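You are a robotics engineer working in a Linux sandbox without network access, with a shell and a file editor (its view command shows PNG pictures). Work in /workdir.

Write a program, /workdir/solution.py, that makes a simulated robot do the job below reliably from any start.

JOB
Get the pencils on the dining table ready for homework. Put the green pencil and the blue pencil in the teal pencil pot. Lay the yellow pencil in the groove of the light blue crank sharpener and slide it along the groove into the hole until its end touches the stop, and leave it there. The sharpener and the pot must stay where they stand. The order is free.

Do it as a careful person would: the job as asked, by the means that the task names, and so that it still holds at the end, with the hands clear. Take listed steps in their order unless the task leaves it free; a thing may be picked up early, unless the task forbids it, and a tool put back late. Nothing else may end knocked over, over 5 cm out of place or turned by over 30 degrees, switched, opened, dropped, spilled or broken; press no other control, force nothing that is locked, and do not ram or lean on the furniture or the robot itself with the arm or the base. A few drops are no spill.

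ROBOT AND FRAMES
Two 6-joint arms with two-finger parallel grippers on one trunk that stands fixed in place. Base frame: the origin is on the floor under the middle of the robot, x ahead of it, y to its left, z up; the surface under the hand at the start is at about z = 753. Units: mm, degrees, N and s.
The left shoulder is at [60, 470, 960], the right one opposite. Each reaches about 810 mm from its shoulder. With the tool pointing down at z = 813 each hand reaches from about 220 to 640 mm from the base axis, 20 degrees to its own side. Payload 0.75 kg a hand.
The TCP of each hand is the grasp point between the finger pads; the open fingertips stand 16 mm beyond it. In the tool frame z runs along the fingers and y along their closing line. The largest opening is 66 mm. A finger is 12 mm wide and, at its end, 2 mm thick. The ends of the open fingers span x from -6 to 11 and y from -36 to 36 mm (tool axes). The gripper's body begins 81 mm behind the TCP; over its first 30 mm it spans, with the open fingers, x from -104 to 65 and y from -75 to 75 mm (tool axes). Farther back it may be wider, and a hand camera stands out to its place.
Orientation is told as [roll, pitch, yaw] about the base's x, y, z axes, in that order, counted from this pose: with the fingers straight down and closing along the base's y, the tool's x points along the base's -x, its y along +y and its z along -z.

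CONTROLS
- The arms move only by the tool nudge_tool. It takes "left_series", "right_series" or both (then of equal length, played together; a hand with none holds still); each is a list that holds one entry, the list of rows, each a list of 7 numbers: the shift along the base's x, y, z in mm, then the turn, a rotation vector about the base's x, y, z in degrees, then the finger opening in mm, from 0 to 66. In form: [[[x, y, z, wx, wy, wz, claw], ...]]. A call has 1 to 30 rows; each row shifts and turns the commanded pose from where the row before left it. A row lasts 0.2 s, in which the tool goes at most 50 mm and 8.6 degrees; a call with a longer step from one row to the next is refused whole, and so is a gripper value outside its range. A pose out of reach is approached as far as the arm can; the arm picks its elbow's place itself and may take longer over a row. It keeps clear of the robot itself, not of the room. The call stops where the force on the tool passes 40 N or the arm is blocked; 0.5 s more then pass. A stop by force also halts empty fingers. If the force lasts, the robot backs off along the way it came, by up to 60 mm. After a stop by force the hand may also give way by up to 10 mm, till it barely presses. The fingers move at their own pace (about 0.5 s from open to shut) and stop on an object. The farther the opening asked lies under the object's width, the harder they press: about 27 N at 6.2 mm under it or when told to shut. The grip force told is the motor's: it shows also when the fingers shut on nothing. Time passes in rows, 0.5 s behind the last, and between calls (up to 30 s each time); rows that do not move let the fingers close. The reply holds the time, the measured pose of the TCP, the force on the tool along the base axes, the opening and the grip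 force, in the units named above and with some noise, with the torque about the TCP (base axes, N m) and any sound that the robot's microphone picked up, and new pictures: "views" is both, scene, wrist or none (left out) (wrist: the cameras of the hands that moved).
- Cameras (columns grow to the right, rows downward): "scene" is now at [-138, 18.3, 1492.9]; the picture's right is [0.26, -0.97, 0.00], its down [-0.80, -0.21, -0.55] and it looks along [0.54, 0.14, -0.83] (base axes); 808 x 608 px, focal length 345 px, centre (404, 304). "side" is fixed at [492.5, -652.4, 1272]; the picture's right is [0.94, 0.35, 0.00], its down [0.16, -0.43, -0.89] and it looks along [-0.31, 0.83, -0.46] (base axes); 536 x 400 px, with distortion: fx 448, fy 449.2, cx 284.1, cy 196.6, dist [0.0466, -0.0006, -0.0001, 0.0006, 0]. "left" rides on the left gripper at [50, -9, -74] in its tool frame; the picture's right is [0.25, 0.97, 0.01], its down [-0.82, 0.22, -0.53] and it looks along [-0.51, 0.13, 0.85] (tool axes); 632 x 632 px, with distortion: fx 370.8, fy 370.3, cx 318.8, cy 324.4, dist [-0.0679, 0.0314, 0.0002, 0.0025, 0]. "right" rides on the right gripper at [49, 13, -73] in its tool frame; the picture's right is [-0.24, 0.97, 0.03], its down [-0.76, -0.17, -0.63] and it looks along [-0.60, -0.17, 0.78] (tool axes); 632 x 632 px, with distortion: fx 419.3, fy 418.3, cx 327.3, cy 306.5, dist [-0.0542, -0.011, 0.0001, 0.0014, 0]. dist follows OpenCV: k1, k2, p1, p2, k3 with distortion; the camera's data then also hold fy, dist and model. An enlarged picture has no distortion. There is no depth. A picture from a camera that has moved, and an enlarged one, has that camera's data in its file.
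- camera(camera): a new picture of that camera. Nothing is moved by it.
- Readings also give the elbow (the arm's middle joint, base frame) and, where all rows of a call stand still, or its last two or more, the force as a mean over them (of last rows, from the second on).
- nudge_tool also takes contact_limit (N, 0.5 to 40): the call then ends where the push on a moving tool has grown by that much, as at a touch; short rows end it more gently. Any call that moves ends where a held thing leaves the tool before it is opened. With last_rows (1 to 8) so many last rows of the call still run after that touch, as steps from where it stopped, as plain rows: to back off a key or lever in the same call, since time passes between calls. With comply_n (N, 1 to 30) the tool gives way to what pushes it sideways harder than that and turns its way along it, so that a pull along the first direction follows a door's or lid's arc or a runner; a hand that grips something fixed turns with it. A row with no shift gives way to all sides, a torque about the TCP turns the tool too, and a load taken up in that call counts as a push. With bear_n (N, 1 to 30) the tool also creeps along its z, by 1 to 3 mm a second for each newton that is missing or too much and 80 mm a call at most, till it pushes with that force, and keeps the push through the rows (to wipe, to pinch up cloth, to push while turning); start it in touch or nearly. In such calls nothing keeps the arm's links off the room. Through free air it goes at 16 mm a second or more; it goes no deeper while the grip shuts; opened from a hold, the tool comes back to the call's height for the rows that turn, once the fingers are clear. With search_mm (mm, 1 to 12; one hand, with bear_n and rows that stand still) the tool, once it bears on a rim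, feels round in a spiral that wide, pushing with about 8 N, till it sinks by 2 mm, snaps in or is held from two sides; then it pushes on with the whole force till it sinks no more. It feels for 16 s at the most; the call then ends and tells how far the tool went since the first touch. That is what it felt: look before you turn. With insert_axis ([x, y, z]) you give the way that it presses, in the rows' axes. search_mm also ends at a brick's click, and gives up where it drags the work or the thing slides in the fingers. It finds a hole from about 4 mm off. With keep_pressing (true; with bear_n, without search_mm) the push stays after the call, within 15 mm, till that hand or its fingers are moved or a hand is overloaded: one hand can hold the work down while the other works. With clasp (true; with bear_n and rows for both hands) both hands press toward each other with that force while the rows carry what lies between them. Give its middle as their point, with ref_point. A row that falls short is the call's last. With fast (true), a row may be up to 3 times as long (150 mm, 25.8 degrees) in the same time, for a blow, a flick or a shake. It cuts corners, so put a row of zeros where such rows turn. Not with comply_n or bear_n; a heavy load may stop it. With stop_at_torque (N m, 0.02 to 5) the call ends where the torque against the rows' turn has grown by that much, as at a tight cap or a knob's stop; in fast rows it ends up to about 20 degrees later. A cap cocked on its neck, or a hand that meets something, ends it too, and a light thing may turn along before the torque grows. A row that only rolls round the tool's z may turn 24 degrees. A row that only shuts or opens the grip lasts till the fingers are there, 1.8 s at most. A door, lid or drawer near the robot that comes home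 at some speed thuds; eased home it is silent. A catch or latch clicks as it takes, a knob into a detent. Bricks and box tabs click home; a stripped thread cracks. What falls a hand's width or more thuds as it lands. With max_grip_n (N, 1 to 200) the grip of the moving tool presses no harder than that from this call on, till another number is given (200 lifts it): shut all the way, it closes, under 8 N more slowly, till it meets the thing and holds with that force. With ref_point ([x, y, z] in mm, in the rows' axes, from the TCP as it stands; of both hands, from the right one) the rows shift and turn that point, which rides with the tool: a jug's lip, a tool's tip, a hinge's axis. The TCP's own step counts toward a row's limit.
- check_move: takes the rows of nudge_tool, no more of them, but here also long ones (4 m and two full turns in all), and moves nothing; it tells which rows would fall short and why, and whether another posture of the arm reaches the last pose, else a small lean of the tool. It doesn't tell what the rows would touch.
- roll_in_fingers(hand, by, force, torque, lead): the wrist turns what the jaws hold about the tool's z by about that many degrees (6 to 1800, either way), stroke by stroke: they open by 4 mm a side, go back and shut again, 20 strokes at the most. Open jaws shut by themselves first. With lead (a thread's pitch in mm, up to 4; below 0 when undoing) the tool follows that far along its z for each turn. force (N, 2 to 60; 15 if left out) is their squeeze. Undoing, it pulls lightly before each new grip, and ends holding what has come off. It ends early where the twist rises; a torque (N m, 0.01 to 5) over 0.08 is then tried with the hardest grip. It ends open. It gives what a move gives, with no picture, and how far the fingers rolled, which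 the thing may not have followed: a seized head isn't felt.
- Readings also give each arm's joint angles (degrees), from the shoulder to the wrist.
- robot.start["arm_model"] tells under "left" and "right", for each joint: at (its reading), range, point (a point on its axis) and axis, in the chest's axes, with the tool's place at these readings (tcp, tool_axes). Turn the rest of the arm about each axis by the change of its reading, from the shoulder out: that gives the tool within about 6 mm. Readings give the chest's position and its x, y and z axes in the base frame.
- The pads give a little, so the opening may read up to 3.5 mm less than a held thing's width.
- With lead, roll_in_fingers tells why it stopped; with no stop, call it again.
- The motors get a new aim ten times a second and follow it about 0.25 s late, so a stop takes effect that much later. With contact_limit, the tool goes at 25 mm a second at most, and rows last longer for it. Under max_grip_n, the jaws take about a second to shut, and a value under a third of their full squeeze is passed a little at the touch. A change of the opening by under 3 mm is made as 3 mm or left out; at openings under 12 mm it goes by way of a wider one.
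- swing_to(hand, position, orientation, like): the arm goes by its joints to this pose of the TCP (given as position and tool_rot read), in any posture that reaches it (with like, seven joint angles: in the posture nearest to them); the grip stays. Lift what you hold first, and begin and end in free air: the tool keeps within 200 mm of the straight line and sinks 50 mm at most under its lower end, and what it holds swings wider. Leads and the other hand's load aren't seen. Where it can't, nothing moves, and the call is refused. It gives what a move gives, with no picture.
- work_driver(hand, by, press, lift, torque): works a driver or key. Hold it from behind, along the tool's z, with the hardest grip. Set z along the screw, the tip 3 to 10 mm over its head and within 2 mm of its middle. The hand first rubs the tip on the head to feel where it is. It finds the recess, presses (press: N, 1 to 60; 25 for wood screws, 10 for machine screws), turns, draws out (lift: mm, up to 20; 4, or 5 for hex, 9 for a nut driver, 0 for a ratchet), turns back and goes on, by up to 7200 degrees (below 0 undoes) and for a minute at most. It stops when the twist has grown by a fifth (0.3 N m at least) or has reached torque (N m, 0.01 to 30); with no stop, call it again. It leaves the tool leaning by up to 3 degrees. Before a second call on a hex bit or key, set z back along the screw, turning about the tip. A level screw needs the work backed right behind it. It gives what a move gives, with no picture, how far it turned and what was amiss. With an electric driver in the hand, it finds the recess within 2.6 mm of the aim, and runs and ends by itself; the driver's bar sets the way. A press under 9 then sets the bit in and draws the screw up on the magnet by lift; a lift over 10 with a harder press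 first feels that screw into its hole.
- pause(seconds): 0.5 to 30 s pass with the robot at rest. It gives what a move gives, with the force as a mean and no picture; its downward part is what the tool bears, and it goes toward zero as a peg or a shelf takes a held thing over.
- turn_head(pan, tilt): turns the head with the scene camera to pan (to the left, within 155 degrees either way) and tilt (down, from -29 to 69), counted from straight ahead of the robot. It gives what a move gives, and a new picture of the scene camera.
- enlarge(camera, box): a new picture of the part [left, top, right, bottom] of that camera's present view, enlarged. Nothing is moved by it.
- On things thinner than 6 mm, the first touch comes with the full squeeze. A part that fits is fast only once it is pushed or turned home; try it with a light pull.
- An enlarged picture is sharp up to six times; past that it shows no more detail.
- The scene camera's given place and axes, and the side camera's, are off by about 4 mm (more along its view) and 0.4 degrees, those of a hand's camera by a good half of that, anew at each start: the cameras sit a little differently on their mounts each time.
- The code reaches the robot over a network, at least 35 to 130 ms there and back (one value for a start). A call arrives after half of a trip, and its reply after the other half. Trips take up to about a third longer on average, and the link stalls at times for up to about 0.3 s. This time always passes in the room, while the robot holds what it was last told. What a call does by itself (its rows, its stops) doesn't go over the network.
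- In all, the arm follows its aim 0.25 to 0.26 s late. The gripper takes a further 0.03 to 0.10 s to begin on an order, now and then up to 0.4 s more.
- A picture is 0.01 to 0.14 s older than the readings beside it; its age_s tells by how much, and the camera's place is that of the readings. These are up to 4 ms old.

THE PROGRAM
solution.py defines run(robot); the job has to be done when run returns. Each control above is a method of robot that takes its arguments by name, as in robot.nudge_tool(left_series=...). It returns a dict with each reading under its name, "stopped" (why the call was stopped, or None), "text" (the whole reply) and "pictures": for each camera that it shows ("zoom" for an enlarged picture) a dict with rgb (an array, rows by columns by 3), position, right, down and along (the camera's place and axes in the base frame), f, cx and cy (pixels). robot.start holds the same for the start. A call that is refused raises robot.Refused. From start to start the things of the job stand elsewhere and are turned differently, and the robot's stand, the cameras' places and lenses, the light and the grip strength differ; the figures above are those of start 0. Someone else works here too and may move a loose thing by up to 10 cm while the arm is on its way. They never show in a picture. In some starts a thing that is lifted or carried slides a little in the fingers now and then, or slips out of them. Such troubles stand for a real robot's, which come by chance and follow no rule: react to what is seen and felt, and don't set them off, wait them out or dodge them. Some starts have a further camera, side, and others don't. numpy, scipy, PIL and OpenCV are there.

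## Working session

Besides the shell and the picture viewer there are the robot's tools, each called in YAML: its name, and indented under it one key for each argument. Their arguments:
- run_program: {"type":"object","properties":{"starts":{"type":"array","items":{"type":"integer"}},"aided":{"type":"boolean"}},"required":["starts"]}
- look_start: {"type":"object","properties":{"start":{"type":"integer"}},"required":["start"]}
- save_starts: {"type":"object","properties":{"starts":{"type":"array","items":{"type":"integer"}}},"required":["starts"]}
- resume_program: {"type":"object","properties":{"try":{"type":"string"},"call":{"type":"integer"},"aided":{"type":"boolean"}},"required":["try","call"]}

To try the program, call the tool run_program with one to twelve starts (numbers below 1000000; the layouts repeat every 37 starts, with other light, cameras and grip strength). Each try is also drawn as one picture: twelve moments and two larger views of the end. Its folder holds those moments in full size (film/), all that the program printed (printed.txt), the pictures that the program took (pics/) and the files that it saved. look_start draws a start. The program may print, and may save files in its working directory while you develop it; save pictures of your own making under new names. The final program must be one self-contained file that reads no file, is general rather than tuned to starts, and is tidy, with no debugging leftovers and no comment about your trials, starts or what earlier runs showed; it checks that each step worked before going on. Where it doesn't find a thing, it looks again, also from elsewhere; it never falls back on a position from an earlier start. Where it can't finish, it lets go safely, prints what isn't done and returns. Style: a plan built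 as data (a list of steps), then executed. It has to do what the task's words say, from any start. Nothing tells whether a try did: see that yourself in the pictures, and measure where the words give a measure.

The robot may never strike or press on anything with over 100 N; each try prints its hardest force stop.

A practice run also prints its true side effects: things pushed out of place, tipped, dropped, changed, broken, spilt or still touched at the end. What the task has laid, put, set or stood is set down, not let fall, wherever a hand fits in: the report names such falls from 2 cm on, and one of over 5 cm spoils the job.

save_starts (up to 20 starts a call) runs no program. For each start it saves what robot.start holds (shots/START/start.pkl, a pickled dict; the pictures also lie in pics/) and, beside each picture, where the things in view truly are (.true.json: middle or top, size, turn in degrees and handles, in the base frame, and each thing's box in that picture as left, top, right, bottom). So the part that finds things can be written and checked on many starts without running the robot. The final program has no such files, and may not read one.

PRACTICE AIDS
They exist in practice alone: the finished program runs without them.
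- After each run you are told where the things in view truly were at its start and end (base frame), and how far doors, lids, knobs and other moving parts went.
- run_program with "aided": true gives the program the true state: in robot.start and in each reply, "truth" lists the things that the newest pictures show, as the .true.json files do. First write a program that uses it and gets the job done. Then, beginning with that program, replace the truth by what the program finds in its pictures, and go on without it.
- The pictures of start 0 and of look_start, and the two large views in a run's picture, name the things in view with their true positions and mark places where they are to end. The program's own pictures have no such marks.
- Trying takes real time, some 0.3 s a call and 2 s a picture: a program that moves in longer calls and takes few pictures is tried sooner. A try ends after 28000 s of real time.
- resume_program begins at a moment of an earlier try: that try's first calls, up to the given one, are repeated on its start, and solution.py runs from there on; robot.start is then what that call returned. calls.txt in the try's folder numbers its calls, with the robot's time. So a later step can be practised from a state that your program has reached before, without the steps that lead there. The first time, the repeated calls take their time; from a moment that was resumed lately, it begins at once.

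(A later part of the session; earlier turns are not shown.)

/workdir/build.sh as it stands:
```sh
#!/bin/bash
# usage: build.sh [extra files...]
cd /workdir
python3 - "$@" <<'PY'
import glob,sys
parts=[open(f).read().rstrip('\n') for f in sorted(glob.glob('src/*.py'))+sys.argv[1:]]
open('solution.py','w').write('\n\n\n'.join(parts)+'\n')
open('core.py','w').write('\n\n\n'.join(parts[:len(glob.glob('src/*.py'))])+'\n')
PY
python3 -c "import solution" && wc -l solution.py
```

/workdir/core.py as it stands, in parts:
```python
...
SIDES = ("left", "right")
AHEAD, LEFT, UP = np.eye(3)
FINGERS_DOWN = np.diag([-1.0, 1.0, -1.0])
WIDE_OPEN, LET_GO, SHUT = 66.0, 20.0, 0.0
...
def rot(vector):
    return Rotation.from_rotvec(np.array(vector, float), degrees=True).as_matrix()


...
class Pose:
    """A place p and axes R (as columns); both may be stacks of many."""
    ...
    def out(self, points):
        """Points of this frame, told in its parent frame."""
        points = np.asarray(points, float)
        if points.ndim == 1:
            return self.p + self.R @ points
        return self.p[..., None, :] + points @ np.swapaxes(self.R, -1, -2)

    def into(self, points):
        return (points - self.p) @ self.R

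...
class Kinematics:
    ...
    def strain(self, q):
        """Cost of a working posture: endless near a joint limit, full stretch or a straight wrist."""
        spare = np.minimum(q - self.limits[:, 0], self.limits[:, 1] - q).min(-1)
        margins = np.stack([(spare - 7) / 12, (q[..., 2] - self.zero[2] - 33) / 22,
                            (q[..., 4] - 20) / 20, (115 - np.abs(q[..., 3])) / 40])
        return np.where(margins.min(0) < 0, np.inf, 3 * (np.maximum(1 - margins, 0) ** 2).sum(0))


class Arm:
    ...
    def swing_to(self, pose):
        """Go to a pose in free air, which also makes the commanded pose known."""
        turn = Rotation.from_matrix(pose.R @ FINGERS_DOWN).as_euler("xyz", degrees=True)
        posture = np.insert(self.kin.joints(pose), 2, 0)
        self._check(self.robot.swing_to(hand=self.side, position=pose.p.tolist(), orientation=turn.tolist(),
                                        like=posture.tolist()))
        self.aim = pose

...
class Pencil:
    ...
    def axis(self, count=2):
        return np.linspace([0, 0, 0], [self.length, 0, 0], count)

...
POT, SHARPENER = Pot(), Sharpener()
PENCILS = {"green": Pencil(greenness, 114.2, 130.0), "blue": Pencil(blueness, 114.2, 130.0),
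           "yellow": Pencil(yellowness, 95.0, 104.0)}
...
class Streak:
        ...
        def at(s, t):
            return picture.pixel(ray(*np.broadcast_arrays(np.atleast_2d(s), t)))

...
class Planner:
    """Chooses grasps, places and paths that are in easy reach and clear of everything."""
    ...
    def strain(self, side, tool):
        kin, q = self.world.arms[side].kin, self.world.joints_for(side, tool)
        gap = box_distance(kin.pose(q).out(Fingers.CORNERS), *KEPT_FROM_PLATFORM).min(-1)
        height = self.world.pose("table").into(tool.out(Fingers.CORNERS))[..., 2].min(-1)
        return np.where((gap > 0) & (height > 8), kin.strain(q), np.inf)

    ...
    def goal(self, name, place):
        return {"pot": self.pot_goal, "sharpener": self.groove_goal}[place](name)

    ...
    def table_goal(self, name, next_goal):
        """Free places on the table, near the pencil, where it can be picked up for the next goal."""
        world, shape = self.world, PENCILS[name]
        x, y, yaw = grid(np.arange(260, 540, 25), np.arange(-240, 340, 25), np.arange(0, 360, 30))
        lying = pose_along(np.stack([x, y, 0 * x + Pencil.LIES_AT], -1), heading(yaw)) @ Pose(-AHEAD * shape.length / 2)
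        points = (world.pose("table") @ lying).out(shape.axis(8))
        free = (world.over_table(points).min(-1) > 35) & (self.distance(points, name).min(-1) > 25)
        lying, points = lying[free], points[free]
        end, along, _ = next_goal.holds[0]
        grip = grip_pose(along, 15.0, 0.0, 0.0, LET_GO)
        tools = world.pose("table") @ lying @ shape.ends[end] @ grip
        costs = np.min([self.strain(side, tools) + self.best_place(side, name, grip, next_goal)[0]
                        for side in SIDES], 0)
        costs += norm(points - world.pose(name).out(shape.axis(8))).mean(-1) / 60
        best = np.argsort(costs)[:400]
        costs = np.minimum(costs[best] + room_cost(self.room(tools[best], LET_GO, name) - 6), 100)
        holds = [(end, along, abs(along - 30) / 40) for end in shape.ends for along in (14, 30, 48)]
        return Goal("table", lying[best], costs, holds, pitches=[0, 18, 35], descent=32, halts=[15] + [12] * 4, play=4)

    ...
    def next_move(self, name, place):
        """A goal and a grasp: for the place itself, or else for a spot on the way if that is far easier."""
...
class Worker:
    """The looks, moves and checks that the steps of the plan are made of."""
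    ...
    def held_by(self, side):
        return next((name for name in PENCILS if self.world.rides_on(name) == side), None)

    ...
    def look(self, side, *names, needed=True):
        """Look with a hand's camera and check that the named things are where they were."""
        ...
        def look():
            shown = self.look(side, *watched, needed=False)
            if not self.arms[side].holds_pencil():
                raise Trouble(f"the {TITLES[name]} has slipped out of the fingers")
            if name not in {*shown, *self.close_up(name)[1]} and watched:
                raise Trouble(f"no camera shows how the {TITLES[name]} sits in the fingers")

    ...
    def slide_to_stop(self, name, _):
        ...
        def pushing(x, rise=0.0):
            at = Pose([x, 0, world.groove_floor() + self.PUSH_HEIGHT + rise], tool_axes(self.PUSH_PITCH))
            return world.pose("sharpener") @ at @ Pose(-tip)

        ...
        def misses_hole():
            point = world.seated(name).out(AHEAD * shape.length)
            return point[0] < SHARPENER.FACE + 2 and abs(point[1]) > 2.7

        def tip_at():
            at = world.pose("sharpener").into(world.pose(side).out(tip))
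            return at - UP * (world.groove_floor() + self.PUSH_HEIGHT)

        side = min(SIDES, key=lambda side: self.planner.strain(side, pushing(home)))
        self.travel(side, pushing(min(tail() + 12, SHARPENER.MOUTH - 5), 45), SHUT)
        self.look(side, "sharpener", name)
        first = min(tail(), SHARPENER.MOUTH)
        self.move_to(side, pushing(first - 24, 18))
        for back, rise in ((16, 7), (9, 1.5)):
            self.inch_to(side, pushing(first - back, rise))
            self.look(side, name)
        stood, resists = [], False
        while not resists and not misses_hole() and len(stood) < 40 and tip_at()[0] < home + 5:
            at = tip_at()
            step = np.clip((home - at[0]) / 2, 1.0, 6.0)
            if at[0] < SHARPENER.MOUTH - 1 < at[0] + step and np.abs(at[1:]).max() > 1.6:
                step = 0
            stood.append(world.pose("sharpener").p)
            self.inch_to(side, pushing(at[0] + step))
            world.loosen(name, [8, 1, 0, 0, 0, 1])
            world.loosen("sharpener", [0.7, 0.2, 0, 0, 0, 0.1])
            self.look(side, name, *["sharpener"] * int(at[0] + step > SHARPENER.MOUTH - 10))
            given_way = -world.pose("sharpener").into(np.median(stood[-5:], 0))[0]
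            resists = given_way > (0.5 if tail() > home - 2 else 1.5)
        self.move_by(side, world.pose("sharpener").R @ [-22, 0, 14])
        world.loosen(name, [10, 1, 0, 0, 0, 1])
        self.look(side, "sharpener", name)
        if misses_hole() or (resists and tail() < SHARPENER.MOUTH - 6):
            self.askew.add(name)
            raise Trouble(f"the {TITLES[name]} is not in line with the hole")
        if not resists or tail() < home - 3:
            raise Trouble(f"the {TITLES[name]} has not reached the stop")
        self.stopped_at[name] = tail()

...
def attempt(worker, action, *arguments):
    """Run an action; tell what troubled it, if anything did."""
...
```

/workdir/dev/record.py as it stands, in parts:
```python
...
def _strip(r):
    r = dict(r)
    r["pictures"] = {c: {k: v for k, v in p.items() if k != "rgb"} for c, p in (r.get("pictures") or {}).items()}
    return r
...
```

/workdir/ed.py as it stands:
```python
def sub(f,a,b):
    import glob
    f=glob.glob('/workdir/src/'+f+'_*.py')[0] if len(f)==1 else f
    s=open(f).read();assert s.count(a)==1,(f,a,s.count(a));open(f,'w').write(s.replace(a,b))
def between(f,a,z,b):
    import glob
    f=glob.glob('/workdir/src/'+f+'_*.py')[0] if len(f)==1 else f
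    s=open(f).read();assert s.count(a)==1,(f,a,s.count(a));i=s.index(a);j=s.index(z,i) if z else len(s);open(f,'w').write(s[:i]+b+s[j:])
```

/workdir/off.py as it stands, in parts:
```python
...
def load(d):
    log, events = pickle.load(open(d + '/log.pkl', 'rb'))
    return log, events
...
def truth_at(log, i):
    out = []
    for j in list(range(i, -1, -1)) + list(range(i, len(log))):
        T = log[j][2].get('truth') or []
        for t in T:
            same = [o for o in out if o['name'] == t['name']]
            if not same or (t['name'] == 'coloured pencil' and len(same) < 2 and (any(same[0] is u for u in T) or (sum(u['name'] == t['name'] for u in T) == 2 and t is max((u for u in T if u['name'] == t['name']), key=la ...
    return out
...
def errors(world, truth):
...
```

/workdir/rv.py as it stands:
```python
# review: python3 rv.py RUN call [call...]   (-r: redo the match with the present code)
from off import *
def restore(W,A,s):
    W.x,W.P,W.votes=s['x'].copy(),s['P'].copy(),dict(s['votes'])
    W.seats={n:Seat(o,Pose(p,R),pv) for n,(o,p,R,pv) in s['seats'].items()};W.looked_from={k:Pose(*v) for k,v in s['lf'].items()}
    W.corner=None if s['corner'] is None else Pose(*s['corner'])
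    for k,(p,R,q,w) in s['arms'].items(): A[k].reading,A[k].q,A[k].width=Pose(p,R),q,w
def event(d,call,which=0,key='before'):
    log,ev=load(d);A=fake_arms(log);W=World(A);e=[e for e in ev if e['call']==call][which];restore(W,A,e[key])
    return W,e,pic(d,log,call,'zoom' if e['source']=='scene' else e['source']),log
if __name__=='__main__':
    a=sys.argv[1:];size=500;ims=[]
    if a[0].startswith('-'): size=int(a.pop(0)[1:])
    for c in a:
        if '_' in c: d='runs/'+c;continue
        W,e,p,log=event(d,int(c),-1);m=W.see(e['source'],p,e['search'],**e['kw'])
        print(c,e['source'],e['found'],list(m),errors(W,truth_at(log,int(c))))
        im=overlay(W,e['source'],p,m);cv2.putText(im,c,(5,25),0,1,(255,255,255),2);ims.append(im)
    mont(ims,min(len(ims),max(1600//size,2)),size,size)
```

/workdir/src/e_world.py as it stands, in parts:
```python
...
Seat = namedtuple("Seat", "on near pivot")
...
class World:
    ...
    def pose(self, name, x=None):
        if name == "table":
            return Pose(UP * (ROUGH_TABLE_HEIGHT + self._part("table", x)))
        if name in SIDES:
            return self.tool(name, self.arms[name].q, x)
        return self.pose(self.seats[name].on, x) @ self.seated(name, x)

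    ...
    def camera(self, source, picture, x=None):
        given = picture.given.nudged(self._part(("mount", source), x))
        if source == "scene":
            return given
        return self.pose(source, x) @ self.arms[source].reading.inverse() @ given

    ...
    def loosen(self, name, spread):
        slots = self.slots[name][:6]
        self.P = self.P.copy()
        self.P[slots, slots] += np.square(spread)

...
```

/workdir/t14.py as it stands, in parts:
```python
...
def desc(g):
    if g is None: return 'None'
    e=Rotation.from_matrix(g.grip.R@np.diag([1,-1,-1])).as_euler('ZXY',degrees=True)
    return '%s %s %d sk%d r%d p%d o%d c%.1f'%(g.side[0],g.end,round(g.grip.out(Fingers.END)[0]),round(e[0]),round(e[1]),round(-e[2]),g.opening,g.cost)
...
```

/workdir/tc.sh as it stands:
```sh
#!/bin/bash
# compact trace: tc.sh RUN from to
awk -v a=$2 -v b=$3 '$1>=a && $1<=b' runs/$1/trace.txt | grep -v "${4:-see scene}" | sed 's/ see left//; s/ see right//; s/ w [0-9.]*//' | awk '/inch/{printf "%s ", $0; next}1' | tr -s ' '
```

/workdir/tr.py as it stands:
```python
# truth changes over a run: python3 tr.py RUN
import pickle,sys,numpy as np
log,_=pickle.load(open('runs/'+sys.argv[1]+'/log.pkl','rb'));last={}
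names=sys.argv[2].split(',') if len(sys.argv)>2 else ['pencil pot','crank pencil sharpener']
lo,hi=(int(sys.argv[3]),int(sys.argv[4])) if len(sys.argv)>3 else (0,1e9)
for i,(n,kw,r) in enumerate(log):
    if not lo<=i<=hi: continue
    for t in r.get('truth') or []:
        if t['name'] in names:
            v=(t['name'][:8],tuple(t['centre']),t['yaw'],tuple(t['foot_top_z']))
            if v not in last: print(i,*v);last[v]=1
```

View /workdir/my/m.png

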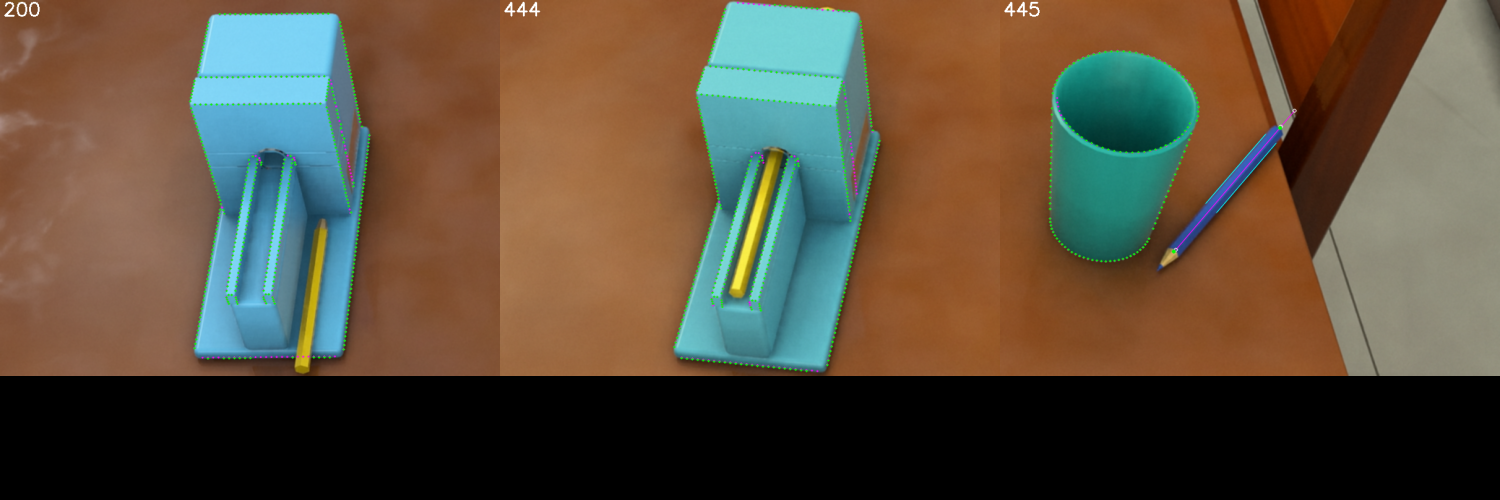

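```bash
cd /workdir && cat mc.py; cat > t42.py <<'E'
# least distance of a carried pencil's middle from the table's edges, from the rows sent
from rv import *
import glob
for d in sorted(glob.glob('runs/019*')+glob.glob('runs/021*')):
    log,ev=load(d);c=Pose(*ev[-1]['after']['corner']);out=[]
    for i,(n,kw,r) in enumerate(log):
        for s in SIDES:
            if n=='nudge_tool' and s+'_series' in kw and 2.5<r[s+'_width']<9 and len(kw[s+'_series'][0])>8:
                p=[l[2] for l in log[:i] if s+'_position' in l[2]][-1]
                e=[e for e in ev if e['call']<i][-1]['after']['seats'];nm=[k for k,v in e.items() if v[0]==s]
                if not nm: continue
                on,sp,sR,pv=e[nm[0]];mid=Pose(sp,sR).out(PENCILS[nm[0]].MIDDLE-AHEAD*pv)
                P=Pose(p[s+'_position'],Rotation.from_euler('xyz',p[s+'_tool_rot'],degrees=True).as_matrix()@FINGERS_DOWN);m=[]
                for row in kw[s+'_series'][0]:
                    P=Pose(P.p+row[:3],rot(row[3:6])@P.R);m.append(c.into(P.out(mid))[:2].min())
                out.append((nm[0][0],int(min(m))))
    print(d[5:],' '.join('%s%d'%(k,min(v for kk,v in out if kk==k)) for k in 'gby' if any(kk==k for kk,_ in out)),'pot',c.into(ev[-1]['after']['seats']['pot'][1])[:2].round())
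E
python3 t42.py
```

```text
import os;os.environ['OMP_NUM_THREADS']=os.environ['OPENBLAS_NUM_THREADS']='1'
from t14 import *
from multiprocessing import Pool
def case(k):
    rng=np.random.default_rng(k);s=k%20;W=world_for(s);P=Planner(W);n=list(PENCILS)[(k//20)%3]
    for o in('green','blue'):
        if o!=n:
            h=heading(rng.uniform(0,360));W.seat(o,'pot',pose_along(-18*h+UP*6,unit(48*h+UP*89)),0)
    if n!='yellow': W.seat('yellow','sharpener',Pose([-76,0,53.5]),0)
    p=W.seated(n)
    while 1:
        W.seat(n,'table',p.shifted(heading(rng.uniform(0,360))*rng.uniform(50,100)),0);pts=W.pose(n).out(PENCILS[n].axis(12))
        if P.distance(pts,n).min()>18 and W.over_table(pts).min()>10: break
    return W,P,n
def one(k):
    W,P,n=case(k);t=time.time()
    try: goal,g=P.next_move(n,'sharpener' if n=='yellow' else 'pot');return k,goal.on,g.cost,time.time()-t,desc(g)
    except Trouble: return k,None,0,time.time()-t,'%s %s %d'%(n[0],W.pose(n).out(PENCILS[n].MIDDLE)[:2].round(),yaw_of(W.pose(n).R[:,0]))
if __name__=='__main__':
    ks=list(map(int,sys.argv[2:])) or range(int(sys.argv[1]))
    R=Pool(2).map(one,ks,1)
    print({o:sum(r[1]==o for r in R) for o in('pot','sharpener','table',None)},'max t',max(r[3] for r in R))
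    print([(r[0],r[4]) for r in R if r[1] is None or len(sys.argv)>2])
019_start13 g78 b83 y124 pot [185. 195.]
019_start14 g75 b60 y90 pot [192. 110.]
019_start15 g79 b16 y36 pot [222. 217.]
019_start16 g128 b67 y67 pot [168. 272.]
019_start17 g127 b40 y127 pot [202. 163.]
019_start18 g76 b73 y131 pot [177. 119.]
019_start19 g51 b105 y84 pot [196. 138.]
019_start39 g53 b21 y30 pot [167. 239.]
019_start4 g81 b52 y104 pot [207. 204.]
019_start40 g65 b71 y17 pot [116. 277.]
019_start6 g61 b61 y126 pot [185. 190.]
019_start7 g49 b35 y132 pot [206. 202.]
021_start41 g84 b52 y101 pot [204. 201.]
021_start44 g55 b44 y131 pot [211. 205.]
021_start45 g72 b30 y31 pot [208. 193.]
021_start46 g24 b97 y134 pot [190. 169.]
021_start48 g119 b15 y8 pot [197. 257.]
021_start49 g63 b44 y135 pot [140. 208.]
021_start50 g101 b53 y138 pot [188. 193.]
021_start51 g75 b61 y48 pot [186. 104.]
```

```bash
cd /workdir && python3 - <<'E'
from ed import *
sub('f','''for end in shape.ends for along in (14, 30, 48)]
''','''for end in shape.ends for along in (14, 30, 48)] + [("tail", 2, 3)]
''')
E
./build.sh; grep "see scene" runs/021_start50/trace.txt | tail -4; cat > t43.py <<'E'
from rv import *
from t14 import desc
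for d,n in(('runs/021_start50','yellow'),('runs/021_start51','blue')):
    log,ev=load(d);W,e,p,_=event(d,ev[-1]['call'],-1,'after');P=Planner(W)
    print(errors(W,truth_at(log,len(log)-1)),W.pose('sharpener').into(W.pose(n).out(PENCILS[n].axis())))
    try: goal,g=P.next_move(n,'sharpener' if n=='yellow' else 'pot');print(goal.on,g.cost,desc(g))
    except Trouble as t: print(t)
E
python3 t43.py
```

```text
1776 solution.py
198  see scene sp 
199  see scene p 
200  see scene s 
200  see scene sp 
s(6.2 -2.0 0.3 |-0.6) p(6.5 -2.4 0.3) g(13.9 -7.1 1.6 |159.6) b(14.9 -3.4 3.2 |173.4) y(8.8 -0.6 -8.2 |0.4) [[-94.55 -19.43   3.45]
 [  9.45 -19.34   3.45]]
table 11.056110753728808 l tail 2 sk0 r0 p18 o20 c11.1
s(0.5 0.3 1.1 |0.2) p(1.4 0.1 1.1) y(84.3 74.3 50.5 |-13.8) b(152.9 -216.0 0.5 |136.8) [[ 123.34 -387.62    3.41]
 [  12.34 -319.94    3.45]]
no hand can get at the blue pencil
```

```bash
cd /workdir && cat dev/record.py; ls dev; grep -n "swing_to" runs/021_start50/calls.txt | tail -3 | cut -c1-100; ./build.sh dev/record.py dev/hook.py
```

```text
import pickle, time, traceback
np.set_printoptions(precision=2, suppress=True, linewidth=200)
def _strip(r):
    r = dict(r)
    r["pictures"] = {c: {k: v for k, v in p.items() if k != "rgb"} for c, p in (r.get("pictures") or {}).items()}
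    return r
class Recorder:
    def __init__(self, robot):
        self.robot, self.start = robot, robot.start
        self.log = [("start", {}, _strip(robot.start))]
        self.events = []; self.inches = []
    def __getattr__(self, name):
        f = getattr(self.robot, name)
        if name == "Refused":
            return f
        def call(**kw):
            r = f(**kw)
            self.log.append((name, kw, _strip(r)))
            return r
        return call
    def save(self):
        pickle.dump((self.log, self.events), open("log.pkl", "wb")); pickle.dump(self.inches, open("inches.pkl", "wb"))
askew.py
drop.py
hook.py
probe1.py
probe_clear.py
probe_hole.py
record.py
190:190 349.0 s swing_to
197:197 365.1 s swing_to
204:204 380.8 s swing_to
1863 solution.py
```

```bash
cd /workdir && python3 - <<'E'
from ed import *
sub('dev/record.py','''        self.robot, self.start = robot, robot.start
        self.log = [("start", {}, _strip(robot.start))]
''','''        self.robot, self.start = robot, dict(robot.start)
        if "left" not in (self.start.get("pictures") or {}):
            self.start["pictures"] = {s: robot.camera(camera=s)["pictures"][s] for s in SIDES}
        self.log = [("start", {}, _strip(self.start))]
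''')
E
./build.sh dev/record.py dev/hook.py
```

```text
1865 solution.py
```

resume_program:
  try: "021_start50"
  call: 197
  aided: true

```text
start 50: the program ran to its end; ended at 556 s after 118 calls; force stops 0; side effects: blunt pencil was dropped, not set down; picture: runs/022_start50/film.png
truly, at the start (base frame, mm): coloured pencil middle [443.0, -116.0, 748.0], turned -36.0 degrees; pencil pot middle [474.0, -13.0, 792.0], turned -119.0 degrees; coloured pencil middle [345.0, -52.0, 748.0], turned -177.0 degrees; pencil middle [452.0, 114.0, 748.0], turned -32.0 degrees; sharpener bore top [452.0, 209.0, 794.0], turned -89.0 degrees; crank pencil sharpener middle [474.0, 209.0, 794.0], turned -89.0 degrees; sharpener crank middle [579.0, 210.0, 785.0], turned to -0.0 degrees (shut 0.0, open 360.0)
truly, at the end (base frame, mm): coloured pencil middle [479.0, -27.0, 809.0], turned 87.0 degrees; pencil pot middle [474.0, -13.0, 792.0], turned -119.0 degrees; coloured pencil middle [489.0, -5.0, 810.0], turned 168.0 degrees; pencil middle [451.0, 210.0, 798.0], turned 1.0 degrees; sharpener bore top [453.0, 209.0, 794.0], turned -89.0 degrees; crank pencil sharpener middle [475.0, 209.0, 794.0], turned -89.0 degrees
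truly, parts that move: sharpener crank turns from 0 (shut) to 360 (open) degrees: -0 at the start, -0 to -0 on the way, -0 at the end
lay the yellow pencil in the groove
lay the yellow pencil in the groove
slide the yellow pencil to the stop
All done.
```

```bash
cd /workdir && cat > mkresume.py <<'E'
# mkresume.py RUN CALL: a hook that restores the estimate of that moment and begins with let_go
import pickle,sys,base64,zlib,numpy as np
log,ev=pickle.load(open('runs/'+sys.argv[1]+'/log.pkl','rb'))
s=[e for e in ev if e['call']<=int(sys.argv[2])][-1]['after']
def L(v):
    if isinstance(v,dict): return {k:L(x) for k,x in v.items()}
    if isinstance(v,(tuple,list)): return [L(x) for x in v]
    return v.tolist() if hasattr(v,'tolist') else v
open('dev/resumed.py','w').write('_S = '+repr(L(s))+'''
_winit = Worker.__init__
def _wi(self, robot):
    _winit(self, robot); W = self.world
    W.x, W.P, W.votes = np.array(_S['x']), np.array(_S['P']), _S['votes']
    W.seats = {n: Seat(o, Pose(p, R), pv) for n, (o, p, R, pv) in _S['seats'].items()}; W.corner = Pose(*_S['corner'])
    for s, a in self.arms.items():
        if self.held_by(s): a.opening = SHUT; a.swing_to(a.reading)
        else: a.swing_to(a.reading); self.parked.add(s)
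    attempt(self, Worker.let_go)
Worker.__init__ = _wi
''')
E
python3 mkresume.py 021_start44 79; ./build.sh dev/record.py dev/hook.py dev/resumed.py; sed -n 78,81p runs/021_start44/calls.txt | cut -c1-80
```

```text
1878 solution.py
78 121.0 s nudge_tool
79 121.8 s enlarge
80 125.3 s nudge_tool
81 126.8 s nudge_tool
```

resume_program:
  try: "021_start44"
  call: 78
  aided: true

```text
start 44: the program ran to its end; ended at 125 s after 6 calls; force stops 0; side effects: crayon is still touched; picture: runs/023_start44/film.png
truly, at the start (base frame, mm): coloured pencil middle [451.0, -170.0, 746.0], turned 74.0 degrees; pencil pot middle [542.0, -9.0, 790.0], turned -88.0 degrees; coloured pencil middle [365.0, -101.0, 746.0], turned 115.0 degrees; pencil middle [460.0, 65.0, 746.0], turned 108.0 degrees; sharpener bore top [485.0, 188.0, 792.0], turned -93.0 degrees; crank pencil sharpener middle [506.0, 187.0, 792.0], turned -93.0 degrees; sharpener crank middle [612.0, 182.0, 783.0], turned to -0.0 degrees (shut 0.0, open 360.0)
truly, at the end (base frame, mm): coloured pencil middle [553.0, 34.0, 932.0], turned -105.0 degrees; pencil pot middle [542.0, -9.0, 790.0], turned -88.0 degrees; coloured pencil middle [387.0, -30.0, 746.0], turned 113.0 degrees; pencil middle [460.0, 65.0, 746.0], turned 108.0 degrees; sharpener bore top [485.0, 188.0, 792.0], turned -93.0 degrees; crank pencil sharpener middle [506.0, 187.0, 792.0], turned -93.0 degrees; sharpener crank middle [612.0, 182.0, 783.0], turned to -0.0 degrees (shut 0.0, open 360.0)
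truly, parts that move: sharpener crank turns from 0 (shut) to 360 (open) degrees: -0 at the start, -0 to -0 on the way, -0 at the end
Traceback (most recent call last):
  File "solution.py", line 1862, in run
    _run(_R[0])
    ~~~~^^^^^^^
  File "solution.py", line 1775, in run
    left_over = execute(Worker(robot), build_plan())
                        ~~~~~~^^^^^^^
  File "solution.py", line 1877, in _wi
    attempt(self, Worker.let_go)
    ~~~~~~~^^^^^^^^^^^^^^^^^^^^^
  File "solution.py", line 1740, in attempt
    action(worker, *arguments)
    ~~~~~~^^^^^^^^^^^^^^^^^^^^
  File "solution.py", line 1844, in g
    r = f(self, *a, **k)
  File "solution.py", line 1706, in let_go
    self.put_down(name, self.planner.table_goal(name, self.planner.pot_goal(name)))
    ~~~~~~~~~~~~~^^^^^^^^^^^^^^^^^^^^^^^^^^^^^^^^^^^^^^^^^^^^^^^^^^^^^^^^^^^^^^^^^^
  File "solution.py", line 1844, in g
    r = f(self, *a, **k)
  File "solution.py", line 1591, in put_down
    world.see("scene", self.overview(), search=SOLIDS)
                       ~~~~~~~~~~~~~^^
  File "solution.py", line 1453, in overview
    return self.zoom(self.world.pose("table").out(np.stack(grid([200, 700], [-340, 380], [0, 100]), -1)))
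           ~~~~~~~~~^^^^^^^^^^^^^^^^^^^^^^^^^^^^^^^^^^^^^^^^^^^^^^^^^^^^^^^^^^^^^^^^^^^^^^^^^^^^^^^^^^^^^
  File "solution.py", line 1448, in zoom
    pixels = self.scene.pixel(self.world.camera("scene", self.scene).into(points))
             ^^^^^^^^^^^^^^^^
AttributeError: 'NoneType' object has no attribute 'pixel'
```

```bash
cd /workdir && sed -i 's/^    attempt(self, Worker.let_go)/    self.scene = Picture(robot.turn_head(pan=0, tilt=53)["pictures"]["scene"]); attempt(self, Worker.let_go)/' mkresume.py; python3 mkresume.py 021_start44 79; ./build.sh dev/record.py dev/hook.py dev/resumed.py
```

```text
1878 solution.py
```

resume_program:
  try: "021_start44"
  call: 78
  aided: true

```text
start 44: the program ran to its end; ended at 399 s after 178 calls; force stops 0; side effects: none; picture: runs/024_start44/film.png
truly, at the start (base frame, mm): coloured pencil middle [451.0, -170.0, 746.0], turned 74.0 degrees; pencil pot middle [542.0, -9.0, 790.0], turned -88.0 degrees; coloured pencil middle [365.0, -101.0, 746.0], turned 115.0 degrees; pencil middle [460.0, 65.0, 746.0], turned 108.0 degrees; sharpener bore top [485.0, 188.0, 792.0], turned -93.0 degrees; crank pencil sharpener middle [506.0, 187.0, 792.0], turned -93.0 degrees; sharpener crank middle [612.0, 182.0, 783.0], turned to -0.0 degrees (shut 0.0, open 360.0)
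truly, at the end (base frame, mm): coloured pencil middle [556.0, 2.0, 808.0], turned 75.0 degrees; pencil pot middle [542.0, -9.0, 790.0], turned -88.0 degrees; coloured pencil middle [553.0, -10.0, 806.0], turned -166.0 degrees; pencil middle [484.0, 188.0, 796.0], turned -3.0 degrees; sharpener bore top [486.0, 188.0, 792.0], turned -93.0 degrees
truly, parts that move: sharpener crank turns from 0 (shut) to 360 (open) degrees: -0 at the start, -0 to -0 on the way, -0 at the end
put the green pencil in the pot
put the blue pencil in the pot
lay the yellow pencil in the groove
slide the yellow pencil to the stop
  the left camera does not show the yellow pencil
slide the yellow pencil to the stop
All done.
```

```bash
cd /workdir && ./tc.sh 024_start44 0 24 xxx; python3 tr.py 024_start44 "coloured pencil" 0 24; grep "TROUBLE\|put_down\|pick_up" runs/024_start44/trace.txt
```

```text
0 l tipz 288.4
0 tipz 183.5
3 let_go
5 put_down green table
6 see scene spgby 
9 g tipz 26.0 g in hand [107.4 1. -6.3] pitch -56.9 yaw 0.1 b [-24.9 -48.8 25.4]
10 see scene pgb 
11 inch [ -2.7 0.3 -17.3] miss [-0.2 1.1 0.3] 12 pg tipz 9.4 g in hand [109.9 0.9 -5. ] pitch -42.8 yaw -0.3 b [-22.2 -46.2 8.8]
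13 see scene pgb 
13 lower_to right
14 inch [-0.1 -0.8 -8.4] miss [-0.6 0.2 -0.3] 15 inch [ 0.5 -0.2 -5.3] miss [1.7 2. 5.4] 15 -> tipz 1.0 g in hand [109.9 0.9 -5. ] pitch -42.1 yaw -0.4 b [-21.9 -48.3 0.4]
17 survey
21 see scene sp 
22 see scene p 
23 see scene s 
23 see scene spGBY 
24 see scene pgby 
0 coloured (554.0, 36.0, 910.0) -106.0 (856.0, 963.0)
0 coloured (387.0, -30.0, 746.0) 113.0 (742.0, 750.0)
2 coloured (554.0, 35.0, 905.0) -106.0 (851.0, 958.0)
3 coloured (554.0, 35.0, 904.0) -106.0 (851.0, 958.0)
4 coloured (554.0, 34.0, 936.0) -106.0 (883.0, 990.0)
5 coloured (554.0, 33.0, 932.0) -105.0 (878.0, 986.0)
7 coloured (504.0, -93.0, 822.0) -180.0 (779.0, 865.0)
8 coloured (511.0, -94.0, 765.0) 180.0 (742.0, 788.0)
11 coloured (509.0, -93.0, 755.0) 180.0 (742.0, 768.0)
14 coloured (509.0, -93.0, 750.0) 180.0 (742.0, 758.0)
15 coloured (511.0, -92.0, 751.0) 180.0 (743.0, 758.0)
16 coloured (511.0, -92.0, 746.0) 180.0 (742.0, 750.0)
5 put_down green table
30 pick_up green right point [23. -0.  0. 12.] o20 c0.5
42 put_down green pot
65 pick_up blue right tail [12. -0.  0. 12.] o20 c1.6
77 put_down blue pot
97 pick_up yellow left tail [ 19.  -0.   0. -15.] o20 c4.9
109 put_down yellow sharpener
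133 TROUBLE the left camera does not show the yellow pencil
```

```bash
cd /workdir && ./tc.sh 024_start44 128 150 | cut -c1-150; python3 t32.py 024_start44:133:yellow
```

```text
129 -> {'green': 'pot', 'blue': 'pot', 'yellow': 'sharpener'}
129 slide_to_stop yellow sharpener
132 s tipz 96.9 tail [-112.93 -2.41 53.51] tip [-101.4 0.1 98. ] sh [503.7 191.6]
133 s tipz 96.9 tail [-112.93 -2.41 53.51] tip [-101.4 0.1 98. ] sh [503.7 191.6]
133 TROUBLE the left camera does not show the yellow pencil
133 let_go
134 survey
140 -> {'green': 'pot', 'blue': 'pot', 'yellow': 'sharpener'}
140 slide_to_stop yellow sharpener
143 sy tipz 96.9 tail [-113.42 -1.08 53.31] tip [-100.6 1.4 98. ] sh [504. 191.5]
145 inch [ 7.1 0.5 -11.6] miss [-1.1 0.4 0.3] 146 sy tipz 59.6 tail [-113.7 -0.66 53.21] tip [-130.7 0.3 60.7] sh [504.3 191.3]
147 inch [ 8.5 -0.4 -5.3] miss [-0.8 -0.1 0. ] 148 sy tipz 54.3 tail [-113.86 -0.52 53.19] tip [-123.1 -0.2 55.3] sh [504.3 191.3]
149 inch [ 6.2 0.1 -1.5] miss [ 1.8 -0.8 -0.7] 150 sy tipz 52.0 tail [-114.57 -0.28 53.19] tip [-115.1 -0.5 53.1] sh [504.2 191.2]
024_start44:133:yellow ['sharpener']
  line self.wood.append(beyond / (max(left, right) + 1) - 1.1) area 6430.0 half 15.1 clean 509 [False  True] [-1.1  -0.35]
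```

View /workdir/my/m.png

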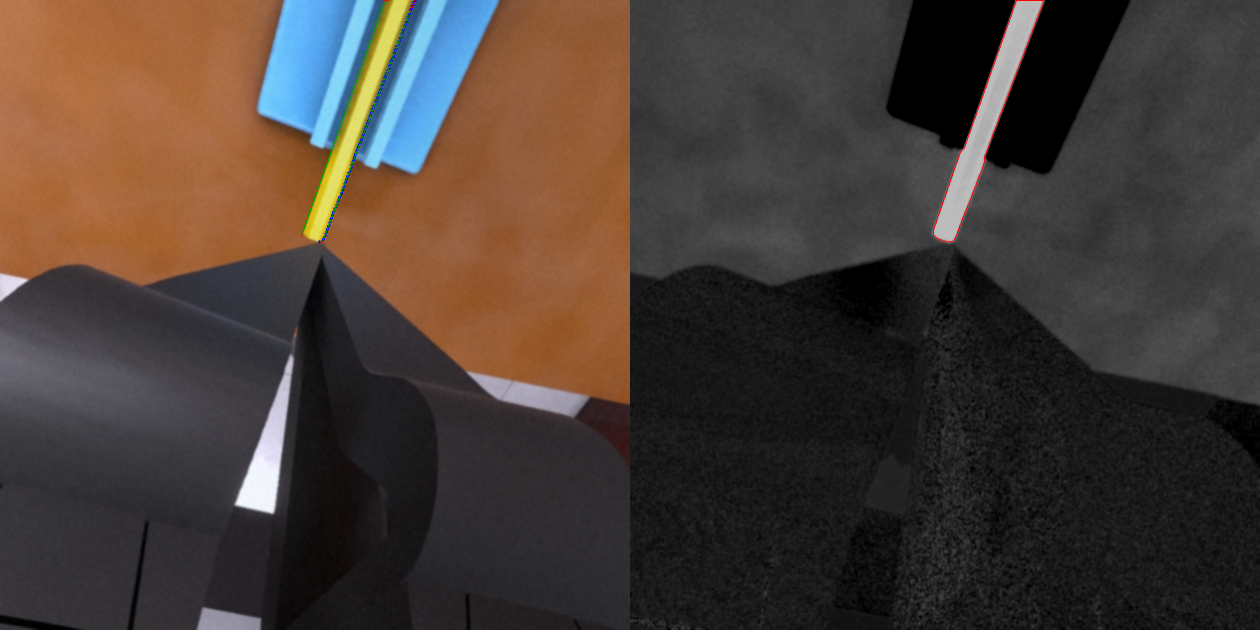

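```bash
cd /workdir && python3 - <<'E'
from ed import *
sub('g','''        side = min(SIDES, key=lambda side: self.planner.strain(side, pushing(home)))
''','''        def look(*others):
            world.loosen(name, [8, 1, 0, 0, 0, 1])
            self.look(side, name, *others)

        side = min(SIDES, key=lambda side: self.planner.strain(side, pushing(home)))
''')
sub('g','''45), SHUT)
        self.look(side, "sharpener", name)
''','''45), SHUT)
        look("sharpener")
''')
sub('g','''            world.loosen(name, [8, 1, 0, 0, 0, 1])
            world.loosen("sharpener", [0.7, 0.2, 0, 0, 0, 0.1])
            self.look(side, name, *["sharpener"] * int(at[0] + step > SHARPENER.MOUTH - 10))
''','''            world.loosen("sharpener", [0.7, 0.2, 0, 0, 0, 0.1])
            look(*["sharpener"] * int(at[0] + step > SHARPENER.MOUTH - 10))
''')
sub('g','''        world.loosen(name, [10, 1, 0, 0, 0, 1])
        self.look(side, "sharpener", name)
''','''        look("sharpener")
''')
E
./build.sh dev/record.py dev/hook.py
```

```text
1867 solution.py
```

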